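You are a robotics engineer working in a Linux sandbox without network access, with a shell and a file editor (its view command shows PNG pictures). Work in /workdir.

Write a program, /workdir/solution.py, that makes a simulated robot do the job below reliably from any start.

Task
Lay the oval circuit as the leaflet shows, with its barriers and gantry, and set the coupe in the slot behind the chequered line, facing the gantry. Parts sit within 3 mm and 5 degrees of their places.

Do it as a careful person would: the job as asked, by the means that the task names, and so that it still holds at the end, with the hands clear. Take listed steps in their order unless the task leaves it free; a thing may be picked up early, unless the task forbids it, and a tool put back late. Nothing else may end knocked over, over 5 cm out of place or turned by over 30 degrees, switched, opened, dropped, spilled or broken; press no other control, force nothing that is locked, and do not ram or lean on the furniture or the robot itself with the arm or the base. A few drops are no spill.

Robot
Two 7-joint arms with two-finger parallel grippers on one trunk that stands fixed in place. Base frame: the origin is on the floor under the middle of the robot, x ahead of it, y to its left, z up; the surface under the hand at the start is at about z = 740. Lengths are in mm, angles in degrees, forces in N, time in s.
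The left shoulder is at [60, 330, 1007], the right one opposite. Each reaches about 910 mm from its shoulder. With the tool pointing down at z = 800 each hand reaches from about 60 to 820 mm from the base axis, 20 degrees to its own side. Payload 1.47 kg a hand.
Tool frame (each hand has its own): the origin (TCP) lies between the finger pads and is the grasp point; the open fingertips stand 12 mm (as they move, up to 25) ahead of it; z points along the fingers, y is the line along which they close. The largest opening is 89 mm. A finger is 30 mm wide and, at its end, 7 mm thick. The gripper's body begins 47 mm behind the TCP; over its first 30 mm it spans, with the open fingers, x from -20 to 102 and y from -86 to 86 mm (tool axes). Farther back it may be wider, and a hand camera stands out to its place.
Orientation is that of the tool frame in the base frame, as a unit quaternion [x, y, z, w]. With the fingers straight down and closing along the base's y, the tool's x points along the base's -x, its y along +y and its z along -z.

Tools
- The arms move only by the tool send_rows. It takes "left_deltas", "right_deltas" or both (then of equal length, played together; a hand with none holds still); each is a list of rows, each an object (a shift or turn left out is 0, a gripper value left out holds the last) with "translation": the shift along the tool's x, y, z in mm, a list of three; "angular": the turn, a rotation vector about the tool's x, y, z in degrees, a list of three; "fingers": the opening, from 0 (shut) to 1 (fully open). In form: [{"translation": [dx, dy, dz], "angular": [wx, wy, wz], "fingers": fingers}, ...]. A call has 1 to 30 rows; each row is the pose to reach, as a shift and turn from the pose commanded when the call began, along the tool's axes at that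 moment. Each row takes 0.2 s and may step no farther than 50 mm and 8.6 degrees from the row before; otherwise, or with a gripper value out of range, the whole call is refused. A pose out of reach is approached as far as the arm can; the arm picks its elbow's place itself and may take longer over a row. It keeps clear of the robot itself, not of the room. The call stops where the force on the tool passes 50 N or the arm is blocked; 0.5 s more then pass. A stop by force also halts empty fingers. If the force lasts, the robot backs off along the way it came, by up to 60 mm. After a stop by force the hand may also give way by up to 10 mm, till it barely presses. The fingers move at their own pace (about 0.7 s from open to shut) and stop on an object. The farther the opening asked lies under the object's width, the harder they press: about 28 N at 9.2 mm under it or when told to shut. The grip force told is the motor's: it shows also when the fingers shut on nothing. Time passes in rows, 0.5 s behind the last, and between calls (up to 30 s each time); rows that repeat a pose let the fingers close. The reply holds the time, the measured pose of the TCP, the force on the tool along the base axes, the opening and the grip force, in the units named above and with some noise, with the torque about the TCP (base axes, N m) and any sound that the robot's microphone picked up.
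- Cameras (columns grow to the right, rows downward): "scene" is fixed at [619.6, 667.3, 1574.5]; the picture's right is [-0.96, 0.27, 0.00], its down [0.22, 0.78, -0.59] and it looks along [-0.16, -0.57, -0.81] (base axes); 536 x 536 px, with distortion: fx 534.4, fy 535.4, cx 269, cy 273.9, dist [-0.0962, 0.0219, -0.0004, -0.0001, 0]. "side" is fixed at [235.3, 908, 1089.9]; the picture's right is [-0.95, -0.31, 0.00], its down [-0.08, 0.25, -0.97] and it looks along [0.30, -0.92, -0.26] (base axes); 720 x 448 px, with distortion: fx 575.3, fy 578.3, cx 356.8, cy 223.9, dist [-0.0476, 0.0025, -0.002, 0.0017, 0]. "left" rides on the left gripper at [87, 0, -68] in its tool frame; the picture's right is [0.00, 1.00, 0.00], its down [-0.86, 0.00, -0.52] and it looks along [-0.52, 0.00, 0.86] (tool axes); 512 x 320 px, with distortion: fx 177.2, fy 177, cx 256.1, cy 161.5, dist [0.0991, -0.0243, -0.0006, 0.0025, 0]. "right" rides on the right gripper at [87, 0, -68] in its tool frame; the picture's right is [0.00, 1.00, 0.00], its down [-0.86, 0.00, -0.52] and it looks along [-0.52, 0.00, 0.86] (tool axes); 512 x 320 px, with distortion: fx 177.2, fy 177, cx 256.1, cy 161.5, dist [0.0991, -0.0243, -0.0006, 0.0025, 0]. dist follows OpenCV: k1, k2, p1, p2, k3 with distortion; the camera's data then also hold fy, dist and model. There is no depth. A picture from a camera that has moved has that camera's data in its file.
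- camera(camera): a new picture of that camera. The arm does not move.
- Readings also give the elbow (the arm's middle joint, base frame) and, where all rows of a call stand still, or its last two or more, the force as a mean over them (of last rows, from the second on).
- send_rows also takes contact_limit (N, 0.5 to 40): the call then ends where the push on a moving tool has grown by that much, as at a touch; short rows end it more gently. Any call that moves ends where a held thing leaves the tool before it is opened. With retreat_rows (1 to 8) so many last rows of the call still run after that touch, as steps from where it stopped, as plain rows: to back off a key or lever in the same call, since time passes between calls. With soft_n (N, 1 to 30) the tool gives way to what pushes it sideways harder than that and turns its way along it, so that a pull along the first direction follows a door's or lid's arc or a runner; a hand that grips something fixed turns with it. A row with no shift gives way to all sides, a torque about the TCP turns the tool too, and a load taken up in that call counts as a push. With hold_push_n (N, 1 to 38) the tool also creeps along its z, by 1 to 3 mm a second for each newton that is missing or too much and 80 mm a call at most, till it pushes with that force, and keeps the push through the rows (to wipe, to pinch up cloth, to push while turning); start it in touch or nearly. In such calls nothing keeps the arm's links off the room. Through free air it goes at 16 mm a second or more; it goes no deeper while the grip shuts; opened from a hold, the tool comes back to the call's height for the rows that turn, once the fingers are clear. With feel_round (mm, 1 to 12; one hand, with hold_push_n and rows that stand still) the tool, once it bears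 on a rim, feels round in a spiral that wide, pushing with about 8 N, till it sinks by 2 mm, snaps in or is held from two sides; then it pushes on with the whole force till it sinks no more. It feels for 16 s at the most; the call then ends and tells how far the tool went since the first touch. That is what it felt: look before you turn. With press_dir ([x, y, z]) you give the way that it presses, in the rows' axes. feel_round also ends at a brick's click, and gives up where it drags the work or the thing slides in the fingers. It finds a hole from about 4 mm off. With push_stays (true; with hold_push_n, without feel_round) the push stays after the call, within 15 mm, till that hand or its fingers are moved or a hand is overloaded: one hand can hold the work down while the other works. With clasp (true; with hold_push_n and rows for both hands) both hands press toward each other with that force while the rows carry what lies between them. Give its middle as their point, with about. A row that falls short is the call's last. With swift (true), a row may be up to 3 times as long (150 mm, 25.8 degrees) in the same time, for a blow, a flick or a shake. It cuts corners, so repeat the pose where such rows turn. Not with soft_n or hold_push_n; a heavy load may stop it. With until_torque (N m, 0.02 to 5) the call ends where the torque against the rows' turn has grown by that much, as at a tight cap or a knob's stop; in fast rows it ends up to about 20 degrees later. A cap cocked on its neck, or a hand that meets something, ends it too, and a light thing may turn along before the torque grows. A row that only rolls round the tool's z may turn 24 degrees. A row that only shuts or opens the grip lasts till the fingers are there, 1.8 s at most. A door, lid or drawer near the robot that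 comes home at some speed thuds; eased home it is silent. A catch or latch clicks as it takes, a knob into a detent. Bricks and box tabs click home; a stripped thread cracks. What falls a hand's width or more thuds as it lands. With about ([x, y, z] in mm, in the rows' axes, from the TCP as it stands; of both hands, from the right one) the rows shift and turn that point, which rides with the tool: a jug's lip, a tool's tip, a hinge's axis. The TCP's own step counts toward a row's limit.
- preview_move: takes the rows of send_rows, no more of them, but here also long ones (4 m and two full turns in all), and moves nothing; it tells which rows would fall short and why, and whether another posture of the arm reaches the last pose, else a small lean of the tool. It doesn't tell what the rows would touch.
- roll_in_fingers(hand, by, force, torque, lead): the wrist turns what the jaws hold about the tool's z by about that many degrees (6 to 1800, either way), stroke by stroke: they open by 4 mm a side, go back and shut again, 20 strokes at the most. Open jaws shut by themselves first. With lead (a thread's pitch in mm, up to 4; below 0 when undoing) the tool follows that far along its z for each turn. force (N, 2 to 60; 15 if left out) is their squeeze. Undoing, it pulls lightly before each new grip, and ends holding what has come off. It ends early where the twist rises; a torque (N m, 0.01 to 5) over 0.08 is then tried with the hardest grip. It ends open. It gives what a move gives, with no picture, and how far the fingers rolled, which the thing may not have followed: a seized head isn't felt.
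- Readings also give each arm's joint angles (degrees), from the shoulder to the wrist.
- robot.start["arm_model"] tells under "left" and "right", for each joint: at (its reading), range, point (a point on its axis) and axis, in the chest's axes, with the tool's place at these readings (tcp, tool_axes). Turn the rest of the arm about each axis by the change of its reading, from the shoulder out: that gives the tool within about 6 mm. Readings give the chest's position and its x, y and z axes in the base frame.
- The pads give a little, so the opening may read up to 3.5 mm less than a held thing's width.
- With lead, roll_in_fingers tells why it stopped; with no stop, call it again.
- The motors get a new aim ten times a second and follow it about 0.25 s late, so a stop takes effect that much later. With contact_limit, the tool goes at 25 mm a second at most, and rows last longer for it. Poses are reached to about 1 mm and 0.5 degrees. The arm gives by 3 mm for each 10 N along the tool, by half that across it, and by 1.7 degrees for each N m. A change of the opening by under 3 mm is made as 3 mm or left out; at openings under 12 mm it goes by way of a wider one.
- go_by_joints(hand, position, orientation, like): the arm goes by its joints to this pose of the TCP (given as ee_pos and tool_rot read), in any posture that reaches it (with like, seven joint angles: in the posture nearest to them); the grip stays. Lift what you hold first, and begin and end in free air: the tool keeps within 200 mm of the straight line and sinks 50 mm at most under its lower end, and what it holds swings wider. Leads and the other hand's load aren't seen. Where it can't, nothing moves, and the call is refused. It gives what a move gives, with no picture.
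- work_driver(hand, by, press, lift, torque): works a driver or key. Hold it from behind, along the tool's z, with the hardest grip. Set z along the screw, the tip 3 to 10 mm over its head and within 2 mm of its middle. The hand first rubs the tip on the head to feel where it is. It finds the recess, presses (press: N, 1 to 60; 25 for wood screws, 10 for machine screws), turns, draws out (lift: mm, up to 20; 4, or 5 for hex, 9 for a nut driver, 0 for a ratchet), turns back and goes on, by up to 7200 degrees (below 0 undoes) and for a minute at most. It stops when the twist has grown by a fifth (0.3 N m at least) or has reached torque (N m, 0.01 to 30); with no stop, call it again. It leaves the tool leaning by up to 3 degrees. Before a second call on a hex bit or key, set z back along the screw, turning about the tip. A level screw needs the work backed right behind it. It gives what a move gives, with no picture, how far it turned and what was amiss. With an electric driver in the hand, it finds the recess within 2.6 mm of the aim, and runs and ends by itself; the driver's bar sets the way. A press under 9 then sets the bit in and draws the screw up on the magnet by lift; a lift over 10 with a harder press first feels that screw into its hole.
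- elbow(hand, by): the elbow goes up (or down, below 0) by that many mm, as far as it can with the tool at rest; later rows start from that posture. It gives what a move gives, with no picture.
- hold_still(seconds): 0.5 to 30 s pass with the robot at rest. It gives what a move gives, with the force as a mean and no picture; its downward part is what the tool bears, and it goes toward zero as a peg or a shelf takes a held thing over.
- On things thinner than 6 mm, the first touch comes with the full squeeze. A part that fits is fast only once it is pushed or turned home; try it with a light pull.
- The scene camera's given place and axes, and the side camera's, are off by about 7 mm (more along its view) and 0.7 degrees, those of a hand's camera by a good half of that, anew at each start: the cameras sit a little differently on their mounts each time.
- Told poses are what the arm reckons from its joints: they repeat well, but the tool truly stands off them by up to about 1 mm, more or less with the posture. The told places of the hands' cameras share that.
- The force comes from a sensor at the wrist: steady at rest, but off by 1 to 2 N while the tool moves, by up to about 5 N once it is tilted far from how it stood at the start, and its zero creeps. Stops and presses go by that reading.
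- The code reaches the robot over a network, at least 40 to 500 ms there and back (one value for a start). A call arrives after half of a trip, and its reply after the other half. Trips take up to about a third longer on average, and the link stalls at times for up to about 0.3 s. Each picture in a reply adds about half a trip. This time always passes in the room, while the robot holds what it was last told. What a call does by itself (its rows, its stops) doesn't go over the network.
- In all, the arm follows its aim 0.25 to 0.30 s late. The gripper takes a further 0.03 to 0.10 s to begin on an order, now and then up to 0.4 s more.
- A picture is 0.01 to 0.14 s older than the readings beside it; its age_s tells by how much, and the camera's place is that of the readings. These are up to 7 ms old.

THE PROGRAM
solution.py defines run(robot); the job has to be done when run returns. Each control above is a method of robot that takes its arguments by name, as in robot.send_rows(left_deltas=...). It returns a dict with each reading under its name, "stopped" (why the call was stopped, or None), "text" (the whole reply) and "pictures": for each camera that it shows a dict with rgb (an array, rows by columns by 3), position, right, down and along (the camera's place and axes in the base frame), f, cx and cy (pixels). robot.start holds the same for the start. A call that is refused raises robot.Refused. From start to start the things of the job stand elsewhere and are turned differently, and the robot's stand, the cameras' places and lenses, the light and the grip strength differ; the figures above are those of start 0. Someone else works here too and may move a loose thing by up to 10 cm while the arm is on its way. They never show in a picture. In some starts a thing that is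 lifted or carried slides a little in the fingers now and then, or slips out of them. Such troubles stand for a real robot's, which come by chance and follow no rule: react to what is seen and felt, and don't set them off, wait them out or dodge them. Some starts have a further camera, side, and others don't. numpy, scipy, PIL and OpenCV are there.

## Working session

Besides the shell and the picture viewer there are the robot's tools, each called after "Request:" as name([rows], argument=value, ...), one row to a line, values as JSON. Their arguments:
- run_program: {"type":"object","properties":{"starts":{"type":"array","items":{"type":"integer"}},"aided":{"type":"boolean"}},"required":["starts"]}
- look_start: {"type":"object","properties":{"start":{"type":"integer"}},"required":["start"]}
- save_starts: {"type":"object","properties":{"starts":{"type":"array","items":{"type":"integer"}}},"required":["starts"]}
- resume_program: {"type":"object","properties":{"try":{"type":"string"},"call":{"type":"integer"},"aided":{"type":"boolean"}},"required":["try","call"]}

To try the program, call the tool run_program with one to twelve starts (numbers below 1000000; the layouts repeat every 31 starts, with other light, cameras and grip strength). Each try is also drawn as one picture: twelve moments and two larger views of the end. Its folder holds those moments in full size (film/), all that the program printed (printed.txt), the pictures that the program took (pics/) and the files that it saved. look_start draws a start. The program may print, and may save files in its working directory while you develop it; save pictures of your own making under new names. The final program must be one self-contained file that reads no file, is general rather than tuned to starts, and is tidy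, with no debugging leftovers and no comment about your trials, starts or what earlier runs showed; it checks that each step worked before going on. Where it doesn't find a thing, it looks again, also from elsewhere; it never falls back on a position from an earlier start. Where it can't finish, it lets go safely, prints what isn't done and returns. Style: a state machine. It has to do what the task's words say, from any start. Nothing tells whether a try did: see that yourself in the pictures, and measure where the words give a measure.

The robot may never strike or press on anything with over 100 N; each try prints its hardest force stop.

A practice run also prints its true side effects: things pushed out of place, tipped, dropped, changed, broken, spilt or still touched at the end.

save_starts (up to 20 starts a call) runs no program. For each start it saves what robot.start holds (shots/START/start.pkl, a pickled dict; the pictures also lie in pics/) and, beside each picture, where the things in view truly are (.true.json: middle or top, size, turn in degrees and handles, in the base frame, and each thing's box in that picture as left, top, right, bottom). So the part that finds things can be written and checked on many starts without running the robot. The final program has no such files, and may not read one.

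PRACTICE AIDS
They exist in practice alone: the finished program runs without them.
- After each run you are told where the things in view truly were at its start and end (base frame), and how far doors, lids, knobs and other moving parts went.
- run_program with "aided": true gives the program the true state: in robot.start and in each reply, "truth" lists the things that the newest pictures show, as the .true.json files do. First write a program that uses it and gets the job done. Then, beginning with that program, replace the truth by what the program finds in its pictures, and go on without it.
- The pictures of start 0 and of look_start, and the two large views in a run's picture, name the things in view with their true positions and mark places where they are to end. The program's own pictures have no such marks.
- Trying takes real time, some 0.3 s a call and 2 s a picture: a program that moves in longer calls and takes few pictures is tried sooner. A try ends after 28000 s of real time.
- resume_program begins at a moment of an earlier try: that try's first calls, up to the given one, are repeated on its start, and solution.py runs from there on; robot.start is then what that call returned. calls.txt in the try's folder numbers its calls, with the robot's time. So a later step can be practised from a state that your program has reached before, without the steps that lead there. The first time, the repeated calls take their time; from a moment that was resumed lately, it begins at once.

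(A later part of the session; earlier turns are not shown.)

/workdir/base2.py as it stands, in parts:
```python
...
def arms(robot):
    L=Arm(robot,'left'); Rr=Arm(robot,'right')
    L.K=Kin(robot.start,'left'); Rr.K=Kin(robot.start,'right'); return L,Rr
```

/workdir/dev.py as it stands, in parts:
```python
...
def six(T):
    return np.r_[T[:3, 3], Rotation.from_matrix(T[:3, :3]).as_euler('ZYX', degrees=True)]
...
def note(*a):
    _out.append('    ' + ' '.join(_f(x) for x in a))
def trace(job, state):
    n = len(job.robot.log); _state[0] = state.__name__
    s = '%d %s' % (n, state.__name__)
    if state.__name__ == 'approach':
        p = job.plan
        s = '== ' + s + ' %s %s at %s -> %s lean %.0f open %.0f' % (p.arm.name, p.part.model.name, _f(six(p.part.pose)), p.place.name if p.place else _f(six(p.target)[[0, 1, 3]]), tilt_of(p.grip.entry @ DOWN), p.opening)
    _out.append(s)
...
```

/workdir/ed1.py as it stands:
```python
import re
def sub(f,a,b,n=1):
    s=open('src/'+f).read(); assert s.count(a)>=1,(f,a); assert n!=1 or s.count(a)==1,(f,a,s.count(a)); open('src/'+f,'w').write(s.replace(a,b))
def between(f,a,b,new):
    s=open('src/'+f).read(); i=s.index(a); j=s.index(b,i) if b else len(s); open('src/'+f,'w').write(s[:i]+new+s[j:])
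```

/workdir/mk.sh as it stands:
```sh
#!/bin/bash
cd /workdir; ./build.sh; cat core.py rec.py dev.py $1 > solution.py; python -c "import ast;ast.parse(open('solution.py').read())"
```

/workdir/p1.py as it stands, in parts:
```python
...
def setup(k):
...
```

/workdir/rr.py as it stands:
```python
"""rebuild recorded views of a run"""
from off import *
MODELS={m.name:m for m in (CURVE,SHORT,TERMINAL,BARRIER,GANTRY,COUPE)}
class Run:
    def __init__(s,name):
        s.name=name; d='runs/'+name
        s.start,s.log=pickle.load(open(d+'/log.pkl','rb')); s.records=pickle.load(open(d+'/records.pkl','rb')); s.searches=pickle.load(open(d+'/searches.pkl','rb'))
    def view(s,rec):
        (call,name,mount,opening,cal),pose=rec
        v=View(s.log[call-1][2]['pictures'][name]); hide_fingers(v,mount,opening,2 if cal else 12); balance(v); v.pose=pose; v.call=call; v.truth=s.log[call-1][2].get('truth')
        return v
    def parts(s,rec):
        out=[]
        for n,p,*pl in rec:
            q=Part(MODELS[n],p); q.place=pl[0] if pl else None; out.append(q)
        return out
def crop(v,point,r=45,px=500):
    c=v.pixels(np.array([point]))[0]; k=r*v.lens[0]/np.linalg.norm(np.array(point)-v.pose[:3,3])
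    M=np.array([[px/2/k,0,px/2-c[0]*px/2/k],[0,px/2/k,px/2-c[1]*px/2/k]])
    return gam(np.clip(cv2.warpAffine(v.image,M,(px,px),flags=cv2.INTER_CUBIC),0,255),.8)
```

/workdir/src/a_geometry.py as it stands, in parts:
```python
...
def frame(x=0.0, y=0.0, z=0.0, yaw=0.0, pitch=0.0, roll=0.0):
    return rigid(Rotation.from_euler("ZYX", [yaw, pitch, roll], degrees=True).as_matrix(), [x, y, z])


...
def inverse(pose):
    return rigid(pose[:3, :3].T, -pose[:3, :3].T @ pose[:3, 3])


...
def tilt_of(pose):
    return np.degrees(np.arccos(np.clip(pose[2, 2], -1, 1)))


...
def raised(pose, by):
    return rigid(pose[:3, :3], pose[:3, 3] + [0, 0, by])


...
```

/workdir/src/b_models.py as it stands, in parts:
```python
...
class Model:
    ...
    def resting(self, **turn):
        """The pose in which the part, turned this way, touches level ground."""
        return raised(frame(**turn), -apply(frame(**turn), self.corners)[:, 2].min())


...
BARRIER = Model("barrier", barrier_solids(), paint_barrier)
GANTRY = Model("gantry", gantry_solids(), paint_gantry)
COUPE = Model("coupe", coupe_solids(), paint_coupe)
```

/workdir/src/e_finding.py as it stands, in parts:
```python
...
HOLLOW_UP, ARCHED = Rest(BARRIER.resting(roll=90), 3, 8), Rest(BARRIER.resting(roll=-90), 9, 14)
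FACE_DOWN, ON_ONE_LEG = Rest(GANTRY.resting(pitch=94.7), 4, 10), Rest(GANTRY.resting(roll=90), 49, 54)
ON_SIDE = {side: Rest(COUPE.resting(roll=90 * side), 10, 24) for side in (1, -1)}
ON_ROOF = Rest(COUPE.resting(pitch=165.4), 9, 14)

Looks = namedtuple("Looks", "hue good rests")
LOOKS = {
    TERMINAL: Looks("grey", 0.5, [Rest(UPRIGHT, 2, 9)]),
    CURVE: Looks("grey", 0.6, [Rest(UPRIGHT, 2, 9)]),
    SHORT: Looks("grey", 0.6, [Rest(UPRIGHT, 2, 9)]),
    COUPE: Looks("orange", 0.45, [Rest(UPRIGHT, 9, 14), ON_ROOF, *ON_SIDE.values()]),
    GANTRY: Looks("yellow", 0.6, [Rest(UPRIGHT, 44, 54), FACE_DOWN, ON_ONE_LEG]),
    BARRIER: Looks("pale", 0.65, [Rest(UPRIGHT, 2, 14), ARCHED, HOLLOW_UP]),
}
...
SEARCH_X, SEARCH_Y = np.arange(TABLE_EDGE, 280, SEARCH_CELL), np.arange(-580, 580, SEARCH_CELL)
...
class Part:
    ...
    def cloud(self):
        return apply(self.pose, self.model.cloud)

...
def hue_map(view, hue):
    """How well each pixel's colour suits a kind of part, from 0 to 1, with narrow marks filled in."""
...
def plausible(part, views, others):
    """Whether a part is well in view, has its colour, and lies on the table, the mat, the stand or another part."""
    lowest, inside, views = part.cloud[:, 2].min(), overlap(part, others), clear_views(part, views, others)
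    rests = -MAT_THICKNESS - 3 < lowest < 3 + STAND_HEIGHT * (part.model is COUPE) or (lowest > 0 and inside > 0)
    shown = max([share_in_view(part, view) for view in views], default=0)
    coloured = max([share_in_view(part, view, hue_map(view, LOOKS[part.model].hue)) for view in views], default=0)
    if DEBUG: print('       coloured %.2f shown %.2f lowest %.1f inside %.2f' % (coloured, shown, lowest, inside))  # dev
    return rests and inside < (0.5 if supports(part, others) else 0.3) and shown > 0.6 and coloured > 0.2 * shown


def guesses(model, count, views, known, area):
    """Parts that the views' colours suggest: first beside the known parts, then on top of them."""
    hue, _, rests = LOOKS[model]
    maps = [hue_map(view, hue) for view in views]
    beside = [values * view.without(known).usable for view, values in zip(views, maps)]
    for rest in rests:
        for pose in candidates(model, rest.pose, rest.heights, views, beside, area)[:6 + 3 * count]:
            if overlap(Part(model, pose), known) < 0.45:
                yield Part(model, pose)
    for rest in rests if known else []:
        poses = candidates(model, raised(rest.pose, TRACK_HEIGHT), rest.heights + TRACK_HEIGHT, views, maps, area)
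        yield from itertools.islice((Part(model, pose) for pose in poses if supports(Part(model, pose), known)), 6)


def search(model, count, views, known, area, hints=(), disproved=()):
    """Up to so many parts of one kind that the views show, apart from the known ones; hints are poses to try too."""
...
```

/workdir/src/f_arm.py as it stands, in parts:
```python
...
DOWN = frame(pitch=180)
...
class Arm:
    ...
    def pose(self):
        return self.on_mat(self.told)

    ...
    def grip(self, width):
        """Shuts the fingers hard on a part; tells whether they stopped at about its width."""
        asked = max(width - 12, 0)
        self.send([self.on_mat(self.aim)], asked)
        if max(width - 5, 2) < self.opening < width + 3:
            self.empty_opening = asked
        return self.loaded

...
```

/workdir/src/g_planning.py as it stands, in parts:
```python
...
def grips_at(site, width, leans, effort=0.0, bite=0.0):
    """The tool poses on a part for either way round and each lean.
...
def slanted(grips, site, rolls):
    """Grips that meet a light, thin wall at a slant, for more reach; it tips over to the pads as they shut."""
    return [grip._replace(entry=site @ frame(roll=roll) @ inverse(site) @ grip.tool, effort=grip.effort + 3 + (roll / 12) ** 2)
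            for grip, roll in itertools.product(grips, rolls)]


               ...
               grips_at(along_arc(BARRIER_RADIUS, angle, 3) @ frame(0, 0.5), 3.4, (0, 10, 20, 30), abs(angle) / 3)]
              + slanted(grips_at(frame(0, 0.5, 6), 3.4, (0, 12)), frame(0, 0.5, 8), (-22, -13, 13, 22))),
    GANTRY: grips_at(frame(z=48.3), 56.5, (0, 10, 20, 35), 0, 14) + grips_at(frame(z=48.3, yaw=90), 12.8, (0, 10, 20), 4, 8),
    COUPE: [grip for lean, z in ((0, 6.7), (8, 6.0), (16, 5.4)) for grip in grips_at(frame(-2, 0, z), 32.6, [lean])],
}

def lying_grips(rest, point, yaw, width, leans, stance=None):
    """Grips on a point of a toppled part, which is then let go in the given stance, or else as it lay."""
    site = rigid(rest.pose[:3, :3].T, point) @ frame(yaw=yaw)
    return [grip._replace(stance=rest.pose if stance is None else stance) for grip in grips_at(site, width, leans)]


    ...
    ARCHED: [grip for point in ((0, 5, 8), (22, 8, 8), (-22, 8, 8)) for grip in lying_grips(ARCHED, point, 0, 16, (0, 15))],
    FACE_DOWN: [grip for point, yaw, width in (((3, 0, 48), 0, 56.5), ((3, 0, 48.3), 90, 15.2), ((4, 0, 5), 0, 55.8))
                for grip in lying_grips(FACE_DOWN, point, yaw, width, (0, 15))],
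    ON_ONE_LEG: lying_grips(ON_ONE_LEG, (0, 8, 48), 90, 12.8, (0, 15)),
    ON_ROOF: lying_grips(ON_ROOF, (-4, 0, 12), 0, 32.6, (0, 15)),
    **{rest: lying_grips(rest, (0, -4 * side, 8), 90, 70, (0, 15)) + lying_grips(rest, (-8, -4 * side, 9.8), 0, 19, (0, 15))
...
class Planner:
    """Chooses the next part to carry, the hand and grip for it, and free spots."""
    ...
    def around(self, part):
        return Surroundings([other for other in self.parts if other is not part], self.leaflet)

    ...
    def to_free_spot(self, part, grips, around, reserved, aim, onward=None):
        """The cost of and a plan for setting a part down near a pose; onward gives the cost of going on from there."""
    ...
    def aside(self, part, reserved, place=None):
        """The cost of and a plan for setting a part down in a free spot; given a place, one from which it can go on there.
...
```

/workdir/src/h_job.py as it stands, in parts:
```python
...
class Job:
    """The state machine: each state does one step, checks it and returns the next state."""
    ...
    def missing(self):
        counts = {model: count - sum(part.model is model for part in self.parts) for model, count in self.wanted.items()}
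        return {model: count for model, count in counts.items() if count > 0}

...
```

```bash
cd /workdir && cat > e.py <<'EOF'
from ed1 import *
sub('e_finding.py','"hue good rests"','"hue share good rests"')
for a,b in (('"grey", 0.5','"grey", 0.4, 0.5'),('CURVE: Looks("grey", 0.6','CURVE: Looks("grey", 0.4, 0.6'),('SHORT: Looks("grey", 0.6','SHORT: Looks("grey", 0.4, 0.6'),('"orange", 0.45','"orange", 0.2, 0.45'),('"yellow", 0.6','"yellow", 0.2, 0.6'),('"pale", 0.65','"pale", 0.6, 0.62')): sub('e_finding.py',a,b)
sub('e_finding.py',"coloured > 0.2 * shown","coloured > LOOKS[part.model].share * shown")
sub('e_finding.py',"hue, _, rests = LOOKS[model]","hue, _, _, rests = LOOKS[model]")
EOF
python e.py && ./mk.sh && cat > p3.py <<'EOF'
from p1 import *
NAMES={HOLLOW_UP:'hollow',ARCHED:'arched',FACE_DOWN:'face',ON_ONE_LEG:'leg',ON_ROOF:'roof',ON_SIDE[1]:'side+',ON_SIDE[-1]:'side-'}
rng=np.random.default_rng(int(sys.argv[1]))
for it in range(int(sys.argv[2])):
    k=int(rng.integers(31)); arms,parts,places,leaf=setup(k)
    rest=list(NAMES)[it%7] if len(sys.argv)<4 else [r for r in NAMES if NAMES[r]==sys.argv[3]][0]
    model=[m for m in LOOKS if rest in LOOKS[m].rests][0]
    n={BARRIER:6+int(rng.integers(4)),GANTRY:10,COUPE:11}[model]
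    for pl in places[:n]:
        c=[p for p in parts if p.model is pl.model and not p.place]
        if c: c[0].pose,c[0].place=pl.pose,pl
    c=[p for p in parts if p.model is model and not p.place]
    if not c: continue
    part=c[0]; others=[p for p in parts if p is not part]; tree=cKDTree(np.vstack([p.cloud for p in others])[:,:2])
    while True:
        part.pose=frame(rng.uniform(-130,150),rng.uniform(-330,330),0,rng.uniform(0,360))@rest.pose
        d=tree.query(part.cloud[:,:2])[0].min()
        if 3<d<25: break
    P=Planner(arms,parts,leaf,lambda p:0); t=time.time(); out=[]; at=six(part.pose@inverse(rest.pose))[[0,1,3]].round()
    for _ in range(3):
        cost,plan=P.aside(part,[])
        if not plan: out.append('FAIL'); break
        out.append('%s c%.0f t%.0f/%.0f o%.0f %s'%(plan.arm.name[0],cost,tilt_of(part.pose@plan.grip.entry@DOWN),tilt_of(plan.target@plan.grip.tool@DOWN),plan.opening,six(plan.target)[:2].round()))
        part.pose=plan.target
        if tilt_of(part.pose)<75: break
    print(k,int(arms[0].mat[0,3]),NAMES[rest],at,'d%.0f'%d,' > '.join(out),'%.0fs'%(time.time()-t),flush=True)
EOF
export OMP_NUM_THREADS=1 OPENBLAS_NUM_THREADS=1; timeout 500 python p3.py 1 21 > v/o1.txt 2>&1 & timeout 500 python p3.py 2 21 > v/o2.txt 2>&1; wait; cat v/o1.txt v/o2.txt
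```

```text
14 540 hollow [-15.  33.  10.] d6 r c16 t35/55 o17 [  0. -25.] 5s
26 590 arched [ 127. -304. -170.] d5 r c2 t0/50 o34 [  25. -275.] 0s
27 590 face [ 13.   7. -89.] d5 r c14 t0/0 o33 [-100. -200.] > r c13 t35/60 o74 [-100. -250.] 17s
1 590 leg [-128.   96. -101.] d9 l c15 t45/45 o31 [-125.  175.] 1s
12 590 roof [ -25.  -52. -121.] d12 l c17 t55/45 o51 [  0. -50.] 1s
17 640 side+ [ 34. 224. -98.] d17 l c16 t35/55 o78 [-25. 250.] 1s
17 640 side- [ -4. -87.  40.] d9 l c20 t35/55 o75 [  0. -50.] 2s
1 590 hollow [ -47.  177. -171.] d4 l c13 t35/55 o30 [-50. 225.] 3s
28 590 arched [ 107. -248.  -96.] d7 r c1 t0/50 o34 [  50. -250.] 0s
21 590 face [ -57.  230. -142.] d17 l c14 t0/0 o33 [-125.  250.] > l c14 t35/60 o74 [-125.  250.] 10s
7 540 leg [ 27. -74. -75.] d13 r c15 t45/45 o31 [-25. -50.] 1s
17 640 roof [  10.  -50. -153.] d5 l c17 t55/45 o51 [  0. -50.] 2s
14 540 side+ [ -2. 223.  20.] d22 l c14 t35/55 o88 [  0. 225.] 1s
17 640 side- [  8.  15. 172.] d5 l c15 t0/0 o37 [-100.  325.] > l c14 t35/55 o88 [-100.  325.] 14s
14 540 hollow [ 103. -296.  -62.] d15 r c14 t35/55 o30 [ 100. -275.] 2s
9 590 arched [  -6.  -40. -132.] d10 r c1 t0/50 o34 [-125. -175.] 1s
29 540 face [140. 126. -60.] d16 FAIL 26s
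28 590 leg [146. -62. 108.] d25 FAIL 1s
2 540 roof [-44.   9.  94.] d5 FAIL 3s
22 590 side+ [  19. -226.   99.] d16 r c14 t0/0 o37 [-100. -250.] > r c13 t35/55 o88 [-100. -275.] 7s
30 540 side- [119. 154. 147.] d22 l c15 t0/0 o88 [ 25. 375.] > l c14 t35/55 o88 [ 25. 350.] 11s
25 490 hollow [-46. 207.  33.] d10 l c14 t35/55 o30 [-25. 225.] 3s
10 640 arched [  60.  230. -128.] d16 l c1 t0/50 o34 [  0. 225.] 0s
14 540 face [  -7.  259. -139.] d25 l c14 t35/60 o74 [-125.  275.] 2s
2 540 leg [  16. -187.   36.] d9 r c15 t45/45 o31 [  50. -225.] 1s
15 590 roof [ -75. -217.   65.] d14 r c17 t55/45 o51 [ -75. -225.] 1s
24 640 side+ [-22. -35. -70.] d22 l c14 t35/55 o88 [  0. -50.] 2s
27 590 side- [143.  69. -12.] d7 l c19 t15/15 o24 [-75. 250.] > l c13 t35/55 o88 [-75. 250.] 7s
25 490 hollow [141. 293.  88.] d10 l c14 t0/0 o34 [-25. 250.] > l c13 t35/55 o30 [-25. 250.] 14s
13 590 arched [ 55. 286. 127.] d10 l c2 t0/0 o34 [-25. -25.] > l c1 t0/50 o34 [-125. -175.] 1s
24 640 face [  87. -244.  -67.] d25 r c16 t0/0 o74 [-125. -275.] > r c14 t35/60 o74 [-125. -300.] 10s
6 490 leg [107. 105.  80.] d6 l c16 t0/0 o31 [-25.  25.] > r c15 t45/45 o31 [ 125. -175.] 12s
16 540 roof [ -94. -208.  -79.] d22 r c17 t55/45 o51 [-100. -200.] 1s
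12 590 side+ [-68. 201. -12.] d11 l c15 t0/0 o27 [-25. 300.] > l c13 t35/55 o88 [-25. 275.] 10s
14 540 side- [ 112. -168.  -30.] d9 r c15 t0/0 o37 [-100. -300.] > r c13 t35/55 o88 [-100. -300.] 11s
29 540 hollow [-76. 217. 134.] d11 l c14 t35/55 o30 [-25. 300.] 3s
30 540 arched [ 105. -218.  -89.] d15 r c2 t0/50 o34 [ 100. -225.] 1s
23 640 face [-52. 204. 134.] d19 l c14 t35/60 o74 [-100.  325.] 1s
1 590 leg [  56. -275. -153.] d16 r c14 t45/45 o31 [  25. -250.] 1s
10 640 roof [-103.  206.  116.] d21 l c17 t55/45 o51 [-100.  200.] 1s
19 590 side+ [141.  60. 113.] d11 l c19 t15/15 o88 [-100.  275.] > l c13 t35/55 o88 [-100.  300.] 10s
30 540 side- [  94.  206. -131.] d25 l c14 t0/0 o37 [-75. 250.] > l c13 t35/55 o88 [-75. 250.] 10s
```

```bash
cd /workdir && cat > e.py <<'EOF'
from ed1 import *
sub('g_planning.py',"""    COUPE: [grip for lean, z in ((0, 6.7), (8, 6.0), (16, 5.4)) for grip in grips_at(frame(-2, 0, z), 32.6, [lean])],
""","""    COUPE: ([grip for lean, z in ((0, 6.7), (8, 6.0), (16, 5.4)) for grip in grips_at(frame(-2, 0, z), 32.6, [lean])]
            + grips_at(frame(z=2, yaw=90), 70, (0, 12), 8)),
""")
sub('g_planning.py',"""              + slanted(grips_at(frame(0, 0.5, 6)""","""              + grips_at(frame(0, 0.5, 11), 3.4, [0], 8)
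              + slanted(grips_at(frame(0, 0.5, 6)""")
between('g_planning.py',"    FACE_DOWN: [grip for point, yaw, width in","    ON_ONE_LEG: lying_grips(ON_ONE_LEG, (0, 8, 48), 90, 12.8, (0, 15))","""    FACE_DOWN: [grip for point, yaw, width in (((3, 0, 48), 0, 56.5), ((3, 0, 48.3), 90, 15.2), ((3, 23.5, 25), 0, 7), ((3, -23.5, 25), 0, 7))
                for grip in lying_grips(FACE_DOWN, point, yaw, width, (0, 15))],
""")
sub('g_planning.py',"""    ON_ROOF: lying_grips(ON_ROOF, (-4, 0, 12), 0, 32.6, (0, 15)),""","""    ON_ROOF: [grip for point in ((-4, 0, 12), (-10, 0, 8.5)) for grip in lying_grips(ON_ROOF, point, 0, 32.6, (0, 15))],""")
EOF
python e.py && cat > ex6.py <<'EOF'

def _with(grips, stance): return [g._replace(stance=stance) for g in grips]
TESTS = {
    'hollow': (BARRIER, _with(grips_at(frame(0, .5, 5), 3.4, [0]), frame(z=22, roll=61))),
    'arched': (BARRIER, _with(grips_at(frame(0, .5, 5), 3.4, [0]), frame(z=22, roll=-61))),
    'face': (GANTRY, _with(grips_at(frame(z=48.3), 56.5, [20], 0, 14), raised(GANTRY.resting(pitch=50), 2))),
    'leg': (GANTRY, _with(grips_at(frame(z=48.3, yaw=90), 12.8, [40], 0, 8), raised(GANTRY.resting(roll=85), 1))),
    'roof': (COUPE, _with(grips_at(frame(-2, 0, 4), 32.6, [55]), raised(COUPE.resting(pitch=108), 2))),
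    'side': (COUPE, _with(grips_at(frame(0, 0, 2, yaw=90), 70, [45]), raised(COUPE.resting(roll=90), 7))),
}
class DevJob(Job):
    todo = None
    def choose(self):
        if self.todo is None:
            k = int(abs(self.robot.start['left_ee_pos'][0]) * 10) % 2
            self.todo = ['hollow', 'face', 'roof', 'arched', 'side', 'leg'][::1 - 2 * k]; self.n = 0; self.goal = None
        if self.missing(): return self.look_for_missing
        self.n += 1
        fallen = [p for p in self.parts if p.toppled]
        if fallen and self.n < 9:
            self.goal = None
            self.plan = self.planner.aside(fallen[0], [])[1]
            note('STAND UP', fallen[0].model.name, six(fallen[0].pose), bool(self.plan))
            if self.plan: return self.approach
        if self.goal is None or self.n > 2 or self.plan.part not in self.parts:
            if not self.todo: return self.finish
            self.goal = self.todo.pop(0); self.n = 0
        model, grips = TESTS[self.goal]
        note('TEST', self.goal)
        for part in sorted([p for p in self.parts if p.model is model and not p.toppled], key=lambda p: p.pose[0, 3]):
            self.plan = self.planner.to_free_spot(part, grips, self.planner.around(part), [], part.pose)[1]
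            if self.plan: return self.approach
        note('no plan'); self.goal = None
        return self.choose
    def release(self):
        self.goal = None
        return Job.release(self)
EOF
./mk.sh ex6.py
```

```text
(no output)
```

Request:
run_program(starts=[1,2,3,6,7,10], aided=true)

```text
start 1: the program ran to its end; ended at 224 s after 115 calls; force stops 0; side effects: none; picture: runs/017_start1/film.png
truly, at the start (base frame, mm): curved track piece middle [475.0, -341.0, 755.0], turned -90.0 degrees; crash barrier middle [731.0, -215.0, 754.0], turned -90.0 degrees; curved track piece middle [499.0, 121.0, 755.0], turned 167.0 degrees; crash barrier middle [730.0, 165.0, 754.0], turned -90.0 degrees; curved track piece middle [571.0, -341.0, 755.0], turned -90.0 degrees; crash barrier middle [731.0, -360.0, 754.0], turned -90.0 degrees; curved track piece middle [529.0, 267.0, 755.0], turned 19.0 degrees; crash barrier middle [739.0, 305.0, 754.0], turned 100.0 degrees; short track piece middle [665.0, 230.0, 751.0], turned -90.0 degrees; short track piece middle [553.0, -96.0, 751.0], turned 168.0 degrees; start gantry middle [665.0, 340.0, 774.0], turned 0.0 degrees; racing coupe middle [652.0, -349.0, 758.0], turned -116.0 degrees; circuit work board middle [590.0, -25.0, 745.0], turned -90.0 degrees; terminal track middle [682.0, -25.0, 758.0], turned -90.0 degrees
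truly, at the end (base frame, mm): curved track piece middle [475.0, -341.0, 755.0], turned -90.0 degrees; crash barrier middle [731.0, -215.0, 754.0], turned -90.0 degrees; curved track piece middle [499.0, 121.0, 755.0], turned 167.0 degrees; crash barrier middle [638.0, 150.0, 754.0], turned 136.0 degrees; curved track piece middle [571.0, -341.0, 755.0], turned -90.0 degrees; crash barrier middle [731.0, -360.0, 754.0], turned -90.0 degrees; curved track piece middle [529.0, 267.0, 755.0], turned 19.0 degrees; crash barrier middle [739.0, 305.0, 754.0], turned 100.0 degrees; short track piece middle [665.0, 230.0, 751.0], turned -90.0 degrees; short track piece middle [553.0, -96.0, 751.0], turned 168.0 degrees; start gantry middle [482.0, 369.0, 754.0], turned -134.0 degrees; racing coupe middle [652.0, -349.0, 758.0], turned -116.0 degrees
Not found: gantry
Not done: far right curve, far left curve, near right curve, near left curve, right short straight, left short straight, far right barrier, far left barrier, near right barrier, near left barrier, gantry, coupe

start 2: the program ran to its end; ended at 350 s after 147 calls; force stops 0; side effects: none; picture: runs/017_start2/film.png
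truly, at the start (base frame, mm): curved track piece middle [453.0, -147.0, 755.0], turned 134.0 degrees; crash barrier middle [669.0, -67.0, 754.0], turned 89.0 degrees; curved track piece middle [387.0, 399.0, 755.0], turned 87.0 degrees; crash barrier middle [681.0, 265.0, 754.0], turned -90.0 degrees; curved track piece middle [441.0, 47.0, 755.0], turned -78.0 degrees; crash barrier middle [669.0, -322.0, 754.0], turned 91.0 degrees; curved track piece middle [532.0, 260.0, 755.0], turned 87.0 degrees; crash barrier middle [682.0, 480.0, 754.0], turned 127.0 degrees; short track piece middle [538.0, 422.0, 751.0], turned -19.0 degrees; short track piece middle [596.0, -93.0, 751.0], turned 174.0 degrees; start gantry middle [615.0, 440.0, 774.0], turned 0.0 degrees; racing coupe middle [602.0, -341.0, 757.0], turned 50.0 degrees; circuit work board middle [540.0, 75.0, 745.0], turned -90.0 degrees; terminal track middle [632.0, 75.0, 758.0], turned -90.0 degrees
truly, at the end (base frame, mm): curved track piece middle [453.0, -147.0, 755.0], turned 135.0 degrees; crash barrier middle [669.0, -67.0, 754.0], turned 89.0 degrees; curved track piece middle [387.0, 399.0, 755.0], turned 87.0 degrees; crash barrier middle [434.0, 237.0, 754.0], turned 39.0 degrees; curved track piece middle [441.0, 47.0, 755.0], turned -77.0 degrees; crash barrier middle [669.0, -322.0, 754.0], turned 91.0 degrees; curved track piece middle [532.0, 260.0, 755.0], turned 87.0 degrees; crash barrier middle [682.0, 480.0, 754.0], turned 127.0 degrees; short track piece middle [538.0, 422.0, 751.0], turned -19.0 degrees; short track piece middle [596.0, -93.0, 751.0], turned 174.0 degrees; start gantry middle [608.0, 474.0, 774.0], turned 3.0 degrees; racing coupe middle [487.0, -299.0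, 756.0], turned 132.0 degrees
Setback with a coupe: it could not be carried there
A gantry slipped out of the fingers.
Not done: far right curve, far left curve, near right curve, near left curve, right short straight, left short straight, far right barrier, far left barrier, near right barrier, near left barrier, gantry, coupe

start 3: the program ran to its end; ended at 262 s after 125 calls; force stops 0; side effects: none; picture: runs/017_start3/film.png
truly, at the start (base frame, mm): curved track piece middle [416.0, -323.0, 755.0], turned 92.0 degrees; crash barrier middle [668.0, -326.0, 754.0], turned 13.0 degrees; curved track piece middle [465.0, -8.0, 755.0], turned -56.0 degrees; crash barrier middle [680.0, 115.0, 754.0], turned -90.0 degrees; curved track piece middle [521.0, -391.0, 755.0], turned -90.0 degrees; crash barrier middle [681.0, -410.0, 754.0], turned -90.0 degrees; curved track piece middle [433.0, 349.0, 755.0], turned 117.0 degrees; crash barrier middle [675.0, 314.0, 754.0], turned 121.0 degrees; short track piece middle [406.0, 138.0, 751.0], turned 104.0 degrees; short track piece middle [595.0, -229.0, 751.0], turned -62.0 degrees; start gantry middle [596.0, 265.0, 774.0], turned -149.0 degrees; racing coupe middle [615.0, -430.0, 761.0], turned -130.0 degrees; circuit work board middle [540.0, -75.0, 745.0], turned -90.0 degrees; terminal track middle [632.0, -75.0, 758.0], turned -90.0 degrees
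truly, at the end (base frame, mm): curved track piece middle [416.0, -323.0, 755.0], turned 92.0 degrees; crash barrier middle [515.0, -225.0, 754.0], turned 87.0 degrees; curved track piece middle [465.0, -8.0, 755.0], turned -56.0 degrees; crash barrier middle [680.0, 115.0, 754.0], turned -90.0 degrees; curved track piece middle [521.0, -391.0, 755.0], turned -90.0 degrees; crash barrier middle [681.0, -410.0, 754.0], turned -90.0 degrees; curved track piece middle [433.0, 349.0, 755.0], turned 117.0 degrees; crash barrier middle [675.0, 314.0, 754.0], turned 121.0 degrees; short track piece middle [406.0, 138.0, 751.0], turned 104.0 degrees; short track piece middle [595.0, -229.0, 751.0], turned -62.0 degrees; start gantry middle [515.0, 230.0, 774.0], turned -180.0 degrees; racing coupe middle [615.0, -430.0, 761.0], turned -130.0 degrees; circuit work board middle [540.0, -75.0, 745.0], turned -90.0 degrees
Not done: far right curve, far left curve, near right curve, near left curve, right short straight, left short straight, far right barrier, far left barrier, near right barrier, near left barrier, gantry, coupe

start 6: the program ran to its end; ended at 441 s after 213 calls; force stops 0; side effects: none; picture: runs/017_start6/film.png
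truly, at the start (base frame, mm): curved track piece middle [429.0, -206.0, 755.0], turned 176.0 degrees; crash barrier middle [631.0, -215.0, 754.0], turned -90.0 degrees; curved track piece middle [373.0, 266.0, 755.0], turned 85.0 degrees; crash barrier middle [630.0, 165.0, 754.0], turned -90.0 degrees; curved track piece middle [435.0, -384.0, 755.0], turned -2.0 degrees; crash barrier middle [628.0, -389.0, 754.0], turned 68.0 degrees; curved track piece middle [543.0, 186.0, 755.0], turned -79.0 degrees; crash barrier middle [630.0, 310.0, 754.0], turned -90.0 degrees; short track piece middle [371.0, 126.0, 751.0], turned -8.0 degrees; short track piece middle [400.0, -67.0, 751.0], turned 99.0 degrees; start gantry middle [565.0, 340.0, 774.0], turned 0.0 degrees; racing coupe middle [565.0, -391.0, 759.0], turned -90.0 degrees; circuit work board middle [490.0, -25.0, 745.0], turned -90.0 degrees; terminal track middle [582.0, -25.0, 758.0], turned -90.0 degrees; circuit leaflet middle [790.0, -43.0, 873.0], turned -88.0 degrees
truly, at the end (base frame, mm): curved track piece middle [429.0, -206.0, 755.0], turned 176.0 degrees; crash barrier middle [614.0, -225.0, 754.0], turned 42.0 degrees; curved track piece middle [373.0, 266.0, 755.0], turned 85.0 degrees; crash barrier middle [630.0, 165.0, 754.0], turned -90.0 degrees; curved track piece middle [435.0, -384.0, 755.0], turned -2.0 degrees; crash barrier middle [628.0, -389.0, 754.0], turned 68.0 degrees; curved track piece middle [543.0, 186.0, 755.0], turned -79.0 degrees; crash barrier middle [630.0, 310.0, 754.0], turned -90.0 degrees; short track piece middle [371.0, 126.0, 751.0], turned -8.0 degrees; short track piece middle [400.0, -67.0, 751.0], turned 99.0 degrees; start gantry middle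 [539.0, 351.0, 774.0], turned -1.0 degrees; racing coupe middle [384.0, 57.0, 756.0], turned -45.0 degrees
A gantry slipped out of the fingers.
Not done: far right curve, far left curve, near right curve, near left curve, right short straight, left short straight, far right barrier, far left barrier, near right barrier, near left barrier, gantry, coupe

start 7: the program ran to its end; ended at 402 s after 176 calls; force stops 0; side effects: none; picture: runs/017_start7/film.png
truly, at the start (base frame, mm): curved track piece middle [445.0, -356.0, 755.0], turned -115.0 degrees; crash barrier middle [667.0, -72.0, 754.0], turned -59.0 degrees; curved track piece middle [417.0, 440.0, 755.0], turned 88.0 degrees; crash barrier middle [680.0, 265.0, 754.0], turned -90.0 degrees; curved track piece middle [481.0, -26.0, 755.0], turned 106.0 degrees; crash barrier middle [681.0, -260.0, 754.0], turned -90.0 degrees; curved track piece middle [482.0, 182.0, 755.0], turned 117.0 degrees; crash barrier middle [689.0, 465.0, 754.0], turned -158.0 degrees; short track piece middle [545.0, 402.0, 751.0], turned -159.0 degrees; short track piece middle [585.0, -174.0, 751.0], turned -178.0 degrees; start gantry middle [615.0, 440.0, 774.0], turned 0.0 degrees; racing coupe middle [615.0, -291.0, 759.0], turned -90.0 degrees; circuit work board middle [540.0, 75.0, 745.0], turned -90.0 degrees; terminal track middle [632.0, 75.0, 758.0], turned -90.0 degrees
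truly, at the end (base frame, mm): curved track piece middle [445.0, -356.0, 755.0], turned -115.0 degrees; crash barrier middle [596.0, -68.0, 754.0], turned -50.0 degrees; curved track piece middle [417.0, 440.0, 755.0], turned 88.0 degrees; crash barrier middle [680.0, 265.0, 754.0], turned -90.0 degrees; curved track piece middle [481.0, -26.0, 755.0], turned 106.0 degrees; crash barrier middle [681.0, -260.0, 754.0], turned -90.0 degrees; curved track piece middle [482.0, 182.0, 755.0], turned 117.0 degrees; crash barrier middle [689.0, 465.0, 754.0], turned -158.0 degrees; short track piece middle [545.0, 402.0, 751.0], turned -159.0 degrees; short track piece middle [585.0, -174.0, 751.0], turned -178.0 degrees; start gantry middle [615.0, 351.0, 774.0], turned 90.0 degrees; racing coupe middle [466.0, -194.0, 756.0], turned -92.0 degrees
   STOP 84 stopped in row 1 (right hand): the arm was blocked (forearm on something outside); the commanded pose is now the measured one
   STOP 86 stopped in row 1 (right hand): the arm was blocked (forearm on something outside); the commanded pose is now the measured one
Not done: far right curve, far left curve, near right curve, near left curve, right short straight, left short straight, far right barrier, far left barrier, near right barrier, near left barrier, gantry, coupe

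start 10: the program ran to its end; ended at 123 s after 57 calls; force stops 0; side effects: none; picture: runs/017_start10/film.png
truly, at the start (base frame, mm): curved track piece middle [558.0, 29.0, 755.0], turned 171.0 degrees; crash barrier middle [781.0, -65.0, 754.0], turned -90.0 degrees; curved track piece middle [573.0, 302.0, 755.0], turned -175.0 degrees; crash barrier middle [781.0, 315.0, 754.0], turned -90.0 degrees; curved track piece middle [675.0, -136.0, 755.0], turned 3.0 degrees; crash barrier middle [770.0, -242.0, 754.0], turned 100.0 degrees; curved track piece middle [502.0, 497.0, 755.0], turned -59.0 degrees; crash barrier middle [781.0, 460.0, 754.0], turned -90.0 degrees; short track piece middle [637.0, 171.0, 751.0], turned 103.0 degrees; short track piece middle [539.0, -296.0, 751.0], turned 93.0 degrees; start gantry middle [715.0, 490.0, 774.0], turned 0.0 degrees; racing coupe middle [697.0, -289.0, 757.0], turned -106.0 degrees; circuit work board middle [640.0, 125.0, 745.0], turned -90.0 degrees
truly, at the end (base frame, mm): curved track piece middle [558.0, 29.0, 755.0], turned 171.0 degrees; crash barrier middle [781.0, -65.0, 754.0], turned -90.0 degrees; curved track piece middle [573.0, 302.0, 755.0], turned -175.0 degrees; crash barrier middle [781.0, 315.0, 754.0], turned -90.0 degrees; curved track piece middle [675.0, -136.0, 755.0], turned 3.0 degrees; crash barrier middle [770.0, -242.0, 754.0], turned 100.0 degrees; curved track piece middle [502.0, 497.0, 755.0], turned -59.0 degrees; crash barrier middle [781.0, 460.0, 754.0], turned -90.0 degrees; short track piece middle [637.0, 171.0, 751.0], turned 103.0 degrees; short track piece middle [539.0, -296.0, 751.0], turned 93.0 degrees; start gantry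 middle [665.0, 449.0, 774.0], turned -45.0 degrees; racing coupe middle [697.0, -289.0, 757.0], turned -106.0 degrees
Not done: far right curve, far left curve, near right curve, near left curve, right short straight, left short straight, far right barrier, far left barrier, near right barrier, near left barrier, gantry, coupe
```

```bash
cd /workdir; cat > ts.sh <<'EOF'
#!/bin/bash
# compact toppling trace
grep -E 'TEST|STAND|no plan|SETBACK|LOSE|recover|search|^== ' runs/$1/trace.txt | sed -E 's/-?0\.0+ /0 /g; s/\.[0-9]+//g; s/approach //; s/  +/ /g; s/ at / /' | cut -c1-120 | awk '/TEST/{if($0==p)next; p=$0}1'
EOF
chmod +x ts.sh; for k in 1 2 3; do echo "#### $k"; ./ts.sh 017_start$k; done
```

```text
#### 1
 TEST hollow
== 18 left barrier [133 190 0 -90 0 -0] -> [50 175 -45] lean 0 open 21
 TEST face
== 35 left gantry [75 365 0 -0 0 0] -> [-125 375 45] lean 20 open 74
 LOSE gantry [-124 375 0 44 0 0]
 search gantry 1 2 5s
 search gantry 1 10 8s
 search gantry 1 22 8s
 TEST roof
 no plan
 TEST arched
== 97 left barrier [47 172 0 -45 0 -0] -> [50 175 135] lean 0 open 21
 TEST side
 no plan
 TEST leg
 no plan
#### 2
 TEST hollow
== 18 left barrier [133 190 0 -90 0 0] -> [100 200 -135] lean 0 open 21
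 TEST face
== 35 left gantry [75 365 0 0 0 0] -> [100 375 -90] lean 20 open 74
 LOSE gantry [75 365 0 0 0 0]
 search gantry 1 2 1s [78 394 0 2 0 -0]
 TEST roof
 no plan
 TEST arched
== 41 left barrier [99 201 0 -138 0 0] -> [100 200 45] lean 0 open 21
 LOSE barrier [99 199 0 45 0 0]
 search barrier 1 2 6s [93 202 1 58 0 90]
 STAND UP barrier [93 202 1 58 0 90] True
== 62 left barrier [93 202 1 58 0 90] -> [-100 175 45] lean 90 open 30
 STAND UP barrier [-99 175 1 45 0 90] True
== 77 left barrier [-99 175 1 45 0 90] -> [-100 150 45] lean 55 open 30
 TEST side
== 92 right coupe [62 -413 2 50 -11 8] -> [0 -350 -45] lean 45 open 88
 SETBACK it could not be carried there
 LOSE coupe [-25 -374 22 -45 -0 90]
 search coupe 1 2 19s [-45 -402 18 -40 14 180]
 STAND UP coupe [-45 -402 18 -40 14 180] True
== 114 right coupe [-45 -402 18 -40 14 180] -> [-50 -375 135] lean 110 open 51
 TEST leg
== 129 left gantry [78 394 0 2 0 -0] -> [75 375 0] lean 40 open 31
139 recover
 LOSE gantry [59 395 37 1 0 31]
 search gantry 1 2 1s [68 399 0 2 0 0]
#### 3
 TEST hollow
== 18 right barrier [129 -258 0 12 0 0] -> [-25 -175 135] lean 0 open 21
 TEST face
== 35 left gantry [56 340 0 -149 0 -0] -> [50 350 -135] lean 20 open 74
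 LOSE gantry [50 349 0 -135 0 0]
 search gantry 1 2 3s [46 346 10 44 85 180]
 STAND UP gantry [46 346 10 44 85 180] True
== 57 left gantry [46 346 10 44 85 180] -> [-75 300 -135] lean 60 open 74
 TEST roof
 no plan
 TEST arched
== 72 right barrier [-23 -173 0 134 0 0] -> [-25 -150 90] lean 0 open 21
 TEST side
 no plan
 TEST leg
== 91 left gantry [-74 300 0 -134 0 0] -> [25 275 -135] lean 40 open 31
 STAND UP gantry [24 275 28 -135 0 90] True
== 108 left gantry [24 275 28 -135 0 90] -> [-25 300 180] lean 45 open 31
```

```bash
cd /workdir && for k in 6 7 10; do echo "#### $k"; ./ts.sh 017_start$k; done; python tt.py 017_start7 78 92 coupe | cut -c1-170
```

```text
#### 6
 TEST hollow
== 18 right barrier [133 -190 0 -89 0 0] -> [125 -200 -90] lean 0 open 21
 TEST face
== 34 left gantry [75 365 0 -0 0 -0] -> [0 375 0] lean 20 open 74
 LOSE gantry [0 375 0 0 0 0]
 search gantry 1 2 1s [4 376 10 179 85 -180]
 STAND UP gantry [4 376 10 179 85 -180] True
== 55 left gantry [4 376 10 179 85 -180] -> [50 350 0] lean 60 open 74
 TEST roof
== 70 right coupe [75 -366 4 -90 0 0] -> [-100 75 -0] lean 55 open 51
 LOSE coupe [-100 75 36 -0 72 179]
 search coupe 1 2 16s [-120 71 18 -2 14 180]
 STAND UP coupe [-120 71 18 -2 14 180] True
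== 93 left coupe [-120 71 18 -2 14 180] -> [-125 75 180] lean 110 open 51
 TEST arched
== 109 right barrier [121 -199 0 -89 0 0] -> [125 -200 45] lean 0 open 21
 TEST side
== 127 left coupe [-117 76 1 -179 -3 -0] -> [-125 50 135] lean 45 open 88
 LOSE coupe [-124 50 23 135 -0 89]
 search coupe 1 2 17s [-108 77 18 142 14 180]
 STAND UP coupe [-108 77 18 142 14 180] True
== 149 right coupe [-108 77 18 142 14 180] -> [-100 75 -45] lean 110 open 51
 TEST leg
== 165 left gantry [49 348 0 -0 0 -0] -> [50 375 0] lean 40 open 31
 STAND UP gantry [51 374 28 -0 0 89] True
== 182 left gantry [51 374 28 -0 0 89] -> [50 375 0] lean 45 open 31
190 recover
 LOSE gantry [43 379 52 -0 0 75]
 search gantry 1 2 8s [48 381 28 3 0 90]
 STAND UP gantry [48 381 28 3 0 90] True
== 197 left gantry [48 381 28 3 0 90] -> [50 375 0] lean 45 open 31
#### 7
 TEST leg
== 18 left gantry [75 365 0 -0 0 -0] -> [50 275 0] lean 40 open 31
 STAND UP gantry [49 273 28 0 0 90] True
== 35 left gantry [49 273 28 0 0 90] -> [75 150 0] lean 45 open 31
 TEST side
 no plan
 TEST arched
== 50 right barrier [120 -151 0 -58 0 0] -> [50 -150 135] lean 0 open 21
 TEST roof
== 68 right coupe [75 -366 4 -90 -0 0] -> [-125 -300 45] lean 55 open 51
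 LOSE coupe [-124 -299 36 45 71 179]
 search coupe 1 2 7s [-142 -317 17 41 11 179]
 STAND UP coupe [-142 -317 17 41 11 179] True
== 90 right coupe [-142 -317 17 41 11 179] -> [-75 -250 90] lean 165 open 51
 STAND UP coupe [-75 -250 18 90 14 180] True
== 105 right coupe [-75 -250 18 90 14 180] -> [-75 -275 -90] lean 110 open 51
 TEST face
== 120 left gantry [74 148 0 -0 0 -0] -> [75 125 90] lean 20 open 74
 LOSE gantry [75 125 0 90 0 0]
 search gantry 1 2 2s [74 129 10 -90 85 -180]
 STAND UP gantry [74 129 10 -90 85 -180] True
== 142 left gantry [74 129 10 -90 85 -180] -> [75 275 90] lean 60 open 74
 TEST hollow
== 157 right barrier [51 -147 0 137 0 -0] -> [50 -150 -45] lean 0 open 21
#### 10
 TEST leg
 no plan
 TEST side
 no plan
 TEST arched
 no plan
 TEST roof
 no plan
 TEST face
== 18 left gantry [75 365 0 -0 0 -0] -> [-25 375 -90] lean 20 open 74
 LOSE gantry [-24 374 0 -90 0 0]
 search gantry 1 2 1s [-24 369 10 89 85 180]
 STAND UP gantry [-24 369 10 89 85 180] True
== 40 left gantry [-24 369 10 89 85 180] -> [25 325 -45] lean 60 open 74
 TEST hollow
 no plan
78 se r 6 [-147.8 -321.9   65.2] [ 45. -53.   0.] o 31.6 g 28.0 F [-0.3, -0.6, -0.1]  
79 se r 3 [-147.5 -321.9   43.7] [ 45. -53.   0.] o 31.6 g 27.7 F [0.2, -0.3, -0.7]  
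80 se r 7 [-147.5 -321.4   34.4] [ 45. -53.   0.] o 31.6 g 28.4 F [0.1, -0.3, -0.2] stopped in row 7 (right hand): the for 
81 se r 1 [-147.5 -321.3   34.4] [ 45. -53.   0.] o 37.7 g 0.0 F [-0.1, -0.3, 0.0]  
82 se r 3 [-166.2 -339.5   53.2] [ 45. -53.   0.] o 37.7 g 0.0 F [0.2, -0.7, -0.1]  
83 cam [([-144, -318, 9], 42, 166)]
84 se r 14 [-166.2 -341.1   52.7] [ 45. -53.   0.] o 37.7 g 0.0 F [-0.2, -0.6, 0.0] stopped in row 1 (right hand): the arm 
85 cam =
86 se r 5 [-169.9 -344.2   47.6] [ 46. -52.  -0.] o 37.7 g 0.0 F [-0.1, -0.7, -0.3] stopped in row 1 (right hand): the arm 
87 go r 0 [-132.  -306.5  135.2] [41. -0.  0.] o 37.7 g 0.1 F [-0.4, -0.4, -0.2]  
88 cam =
89 go r 0 [-131.5 -306.5  135.1] [116.  -0.   0.] o 37.7 g 0.0 F [-0.1, -0.2, 0.0]  
90 cam =
91 go r 0 [-150.5 -323.3  135.6] [162.   2.  -2.] o 37.7 g 0.1 F [-0.1, 0.0, -0.1]  
92 cam =
```

```bash
cd /workdir && cat > q2.py <<'EOF'
"""debug a recorded search: q2.py run model index"""
from rr import *
core.DEBUG=True
R=Run(sys.argv[1]); s=[s for s in R.searches if sys.argv[2] in s['model']][int(sys.argv[3])]
views=[R.view(x) for x in s['views']]; known=R.parts(s['known']); m=MODELS[s['model']]
area=np.unpackbits(s['area'])[:len(SEARCH_X)*len(SEARCH_Y)].reshape(len(SEARCH_X),-1)>0
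f=search(m,s['count'],views,known,area,s['hints'])
b=[t for v in views for t in v.truth if 'board' in t['name']]+[t for t in R.start['truth'] if 'board' in t['name']]; b=b[0]['centre']
c=np.argwhere(area).mean(0); c=np.array([SEARCH_X[0]+2*c[0],SEARCH_Y[0]+2*c[1]])
T=[(np.array(t['centre'])-[b[0],b[1],746],t['yaw'],t['tilt']) for v in views for t in v.truth if sys.argv[2] in t['name']]
t=min(T,key=lambda t:np.linalg.norm(t[0][:2]-c)); print('truth',t)
ims=[]
for v in sorted(views,key=lambda v:np.linalg.norm(v.pose[:3,3]-t[0]))[:2]:
    ims.append(crop(v,t[0],70,350)); w=copy.copy(v); w.image=np.dstack([hue_map(v,LOOKS[m].hue)*255]*3); ims.append(crop(w,t[0],70,350))
cv2.imwrite('v/q1.png',np.uint8(np.hstack(ims))[...,::-1])
EOF
python q2.py 017_start1 gantry 1 | sed 's/  */ /g' | cut -c1-150
```

```text
 coloured 0.19 shown 1.00 lowest 0.0 inside 0.00
 gantry [-127. 374. 10.51 -135. 85.3 -180. ] [-126.46 373.82 10.51 -133.51 85.3 -179.99] 0.88 2990 0.0 False
 coloured 0.19 shown 1.00 lowest 0.0 inside 0.00
 coloured 0.16 shown 1.00 lowest -6.4 inside 0.00
 gantry [-89. 412. 10.51 45. 85.3 180. ] [ -89.75 412.95 3.1 -133.48 77.87 -0.09] 0.48 2970 0.0 False
truth (array([-108., 394., 8.]), -134.0, 95)
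```

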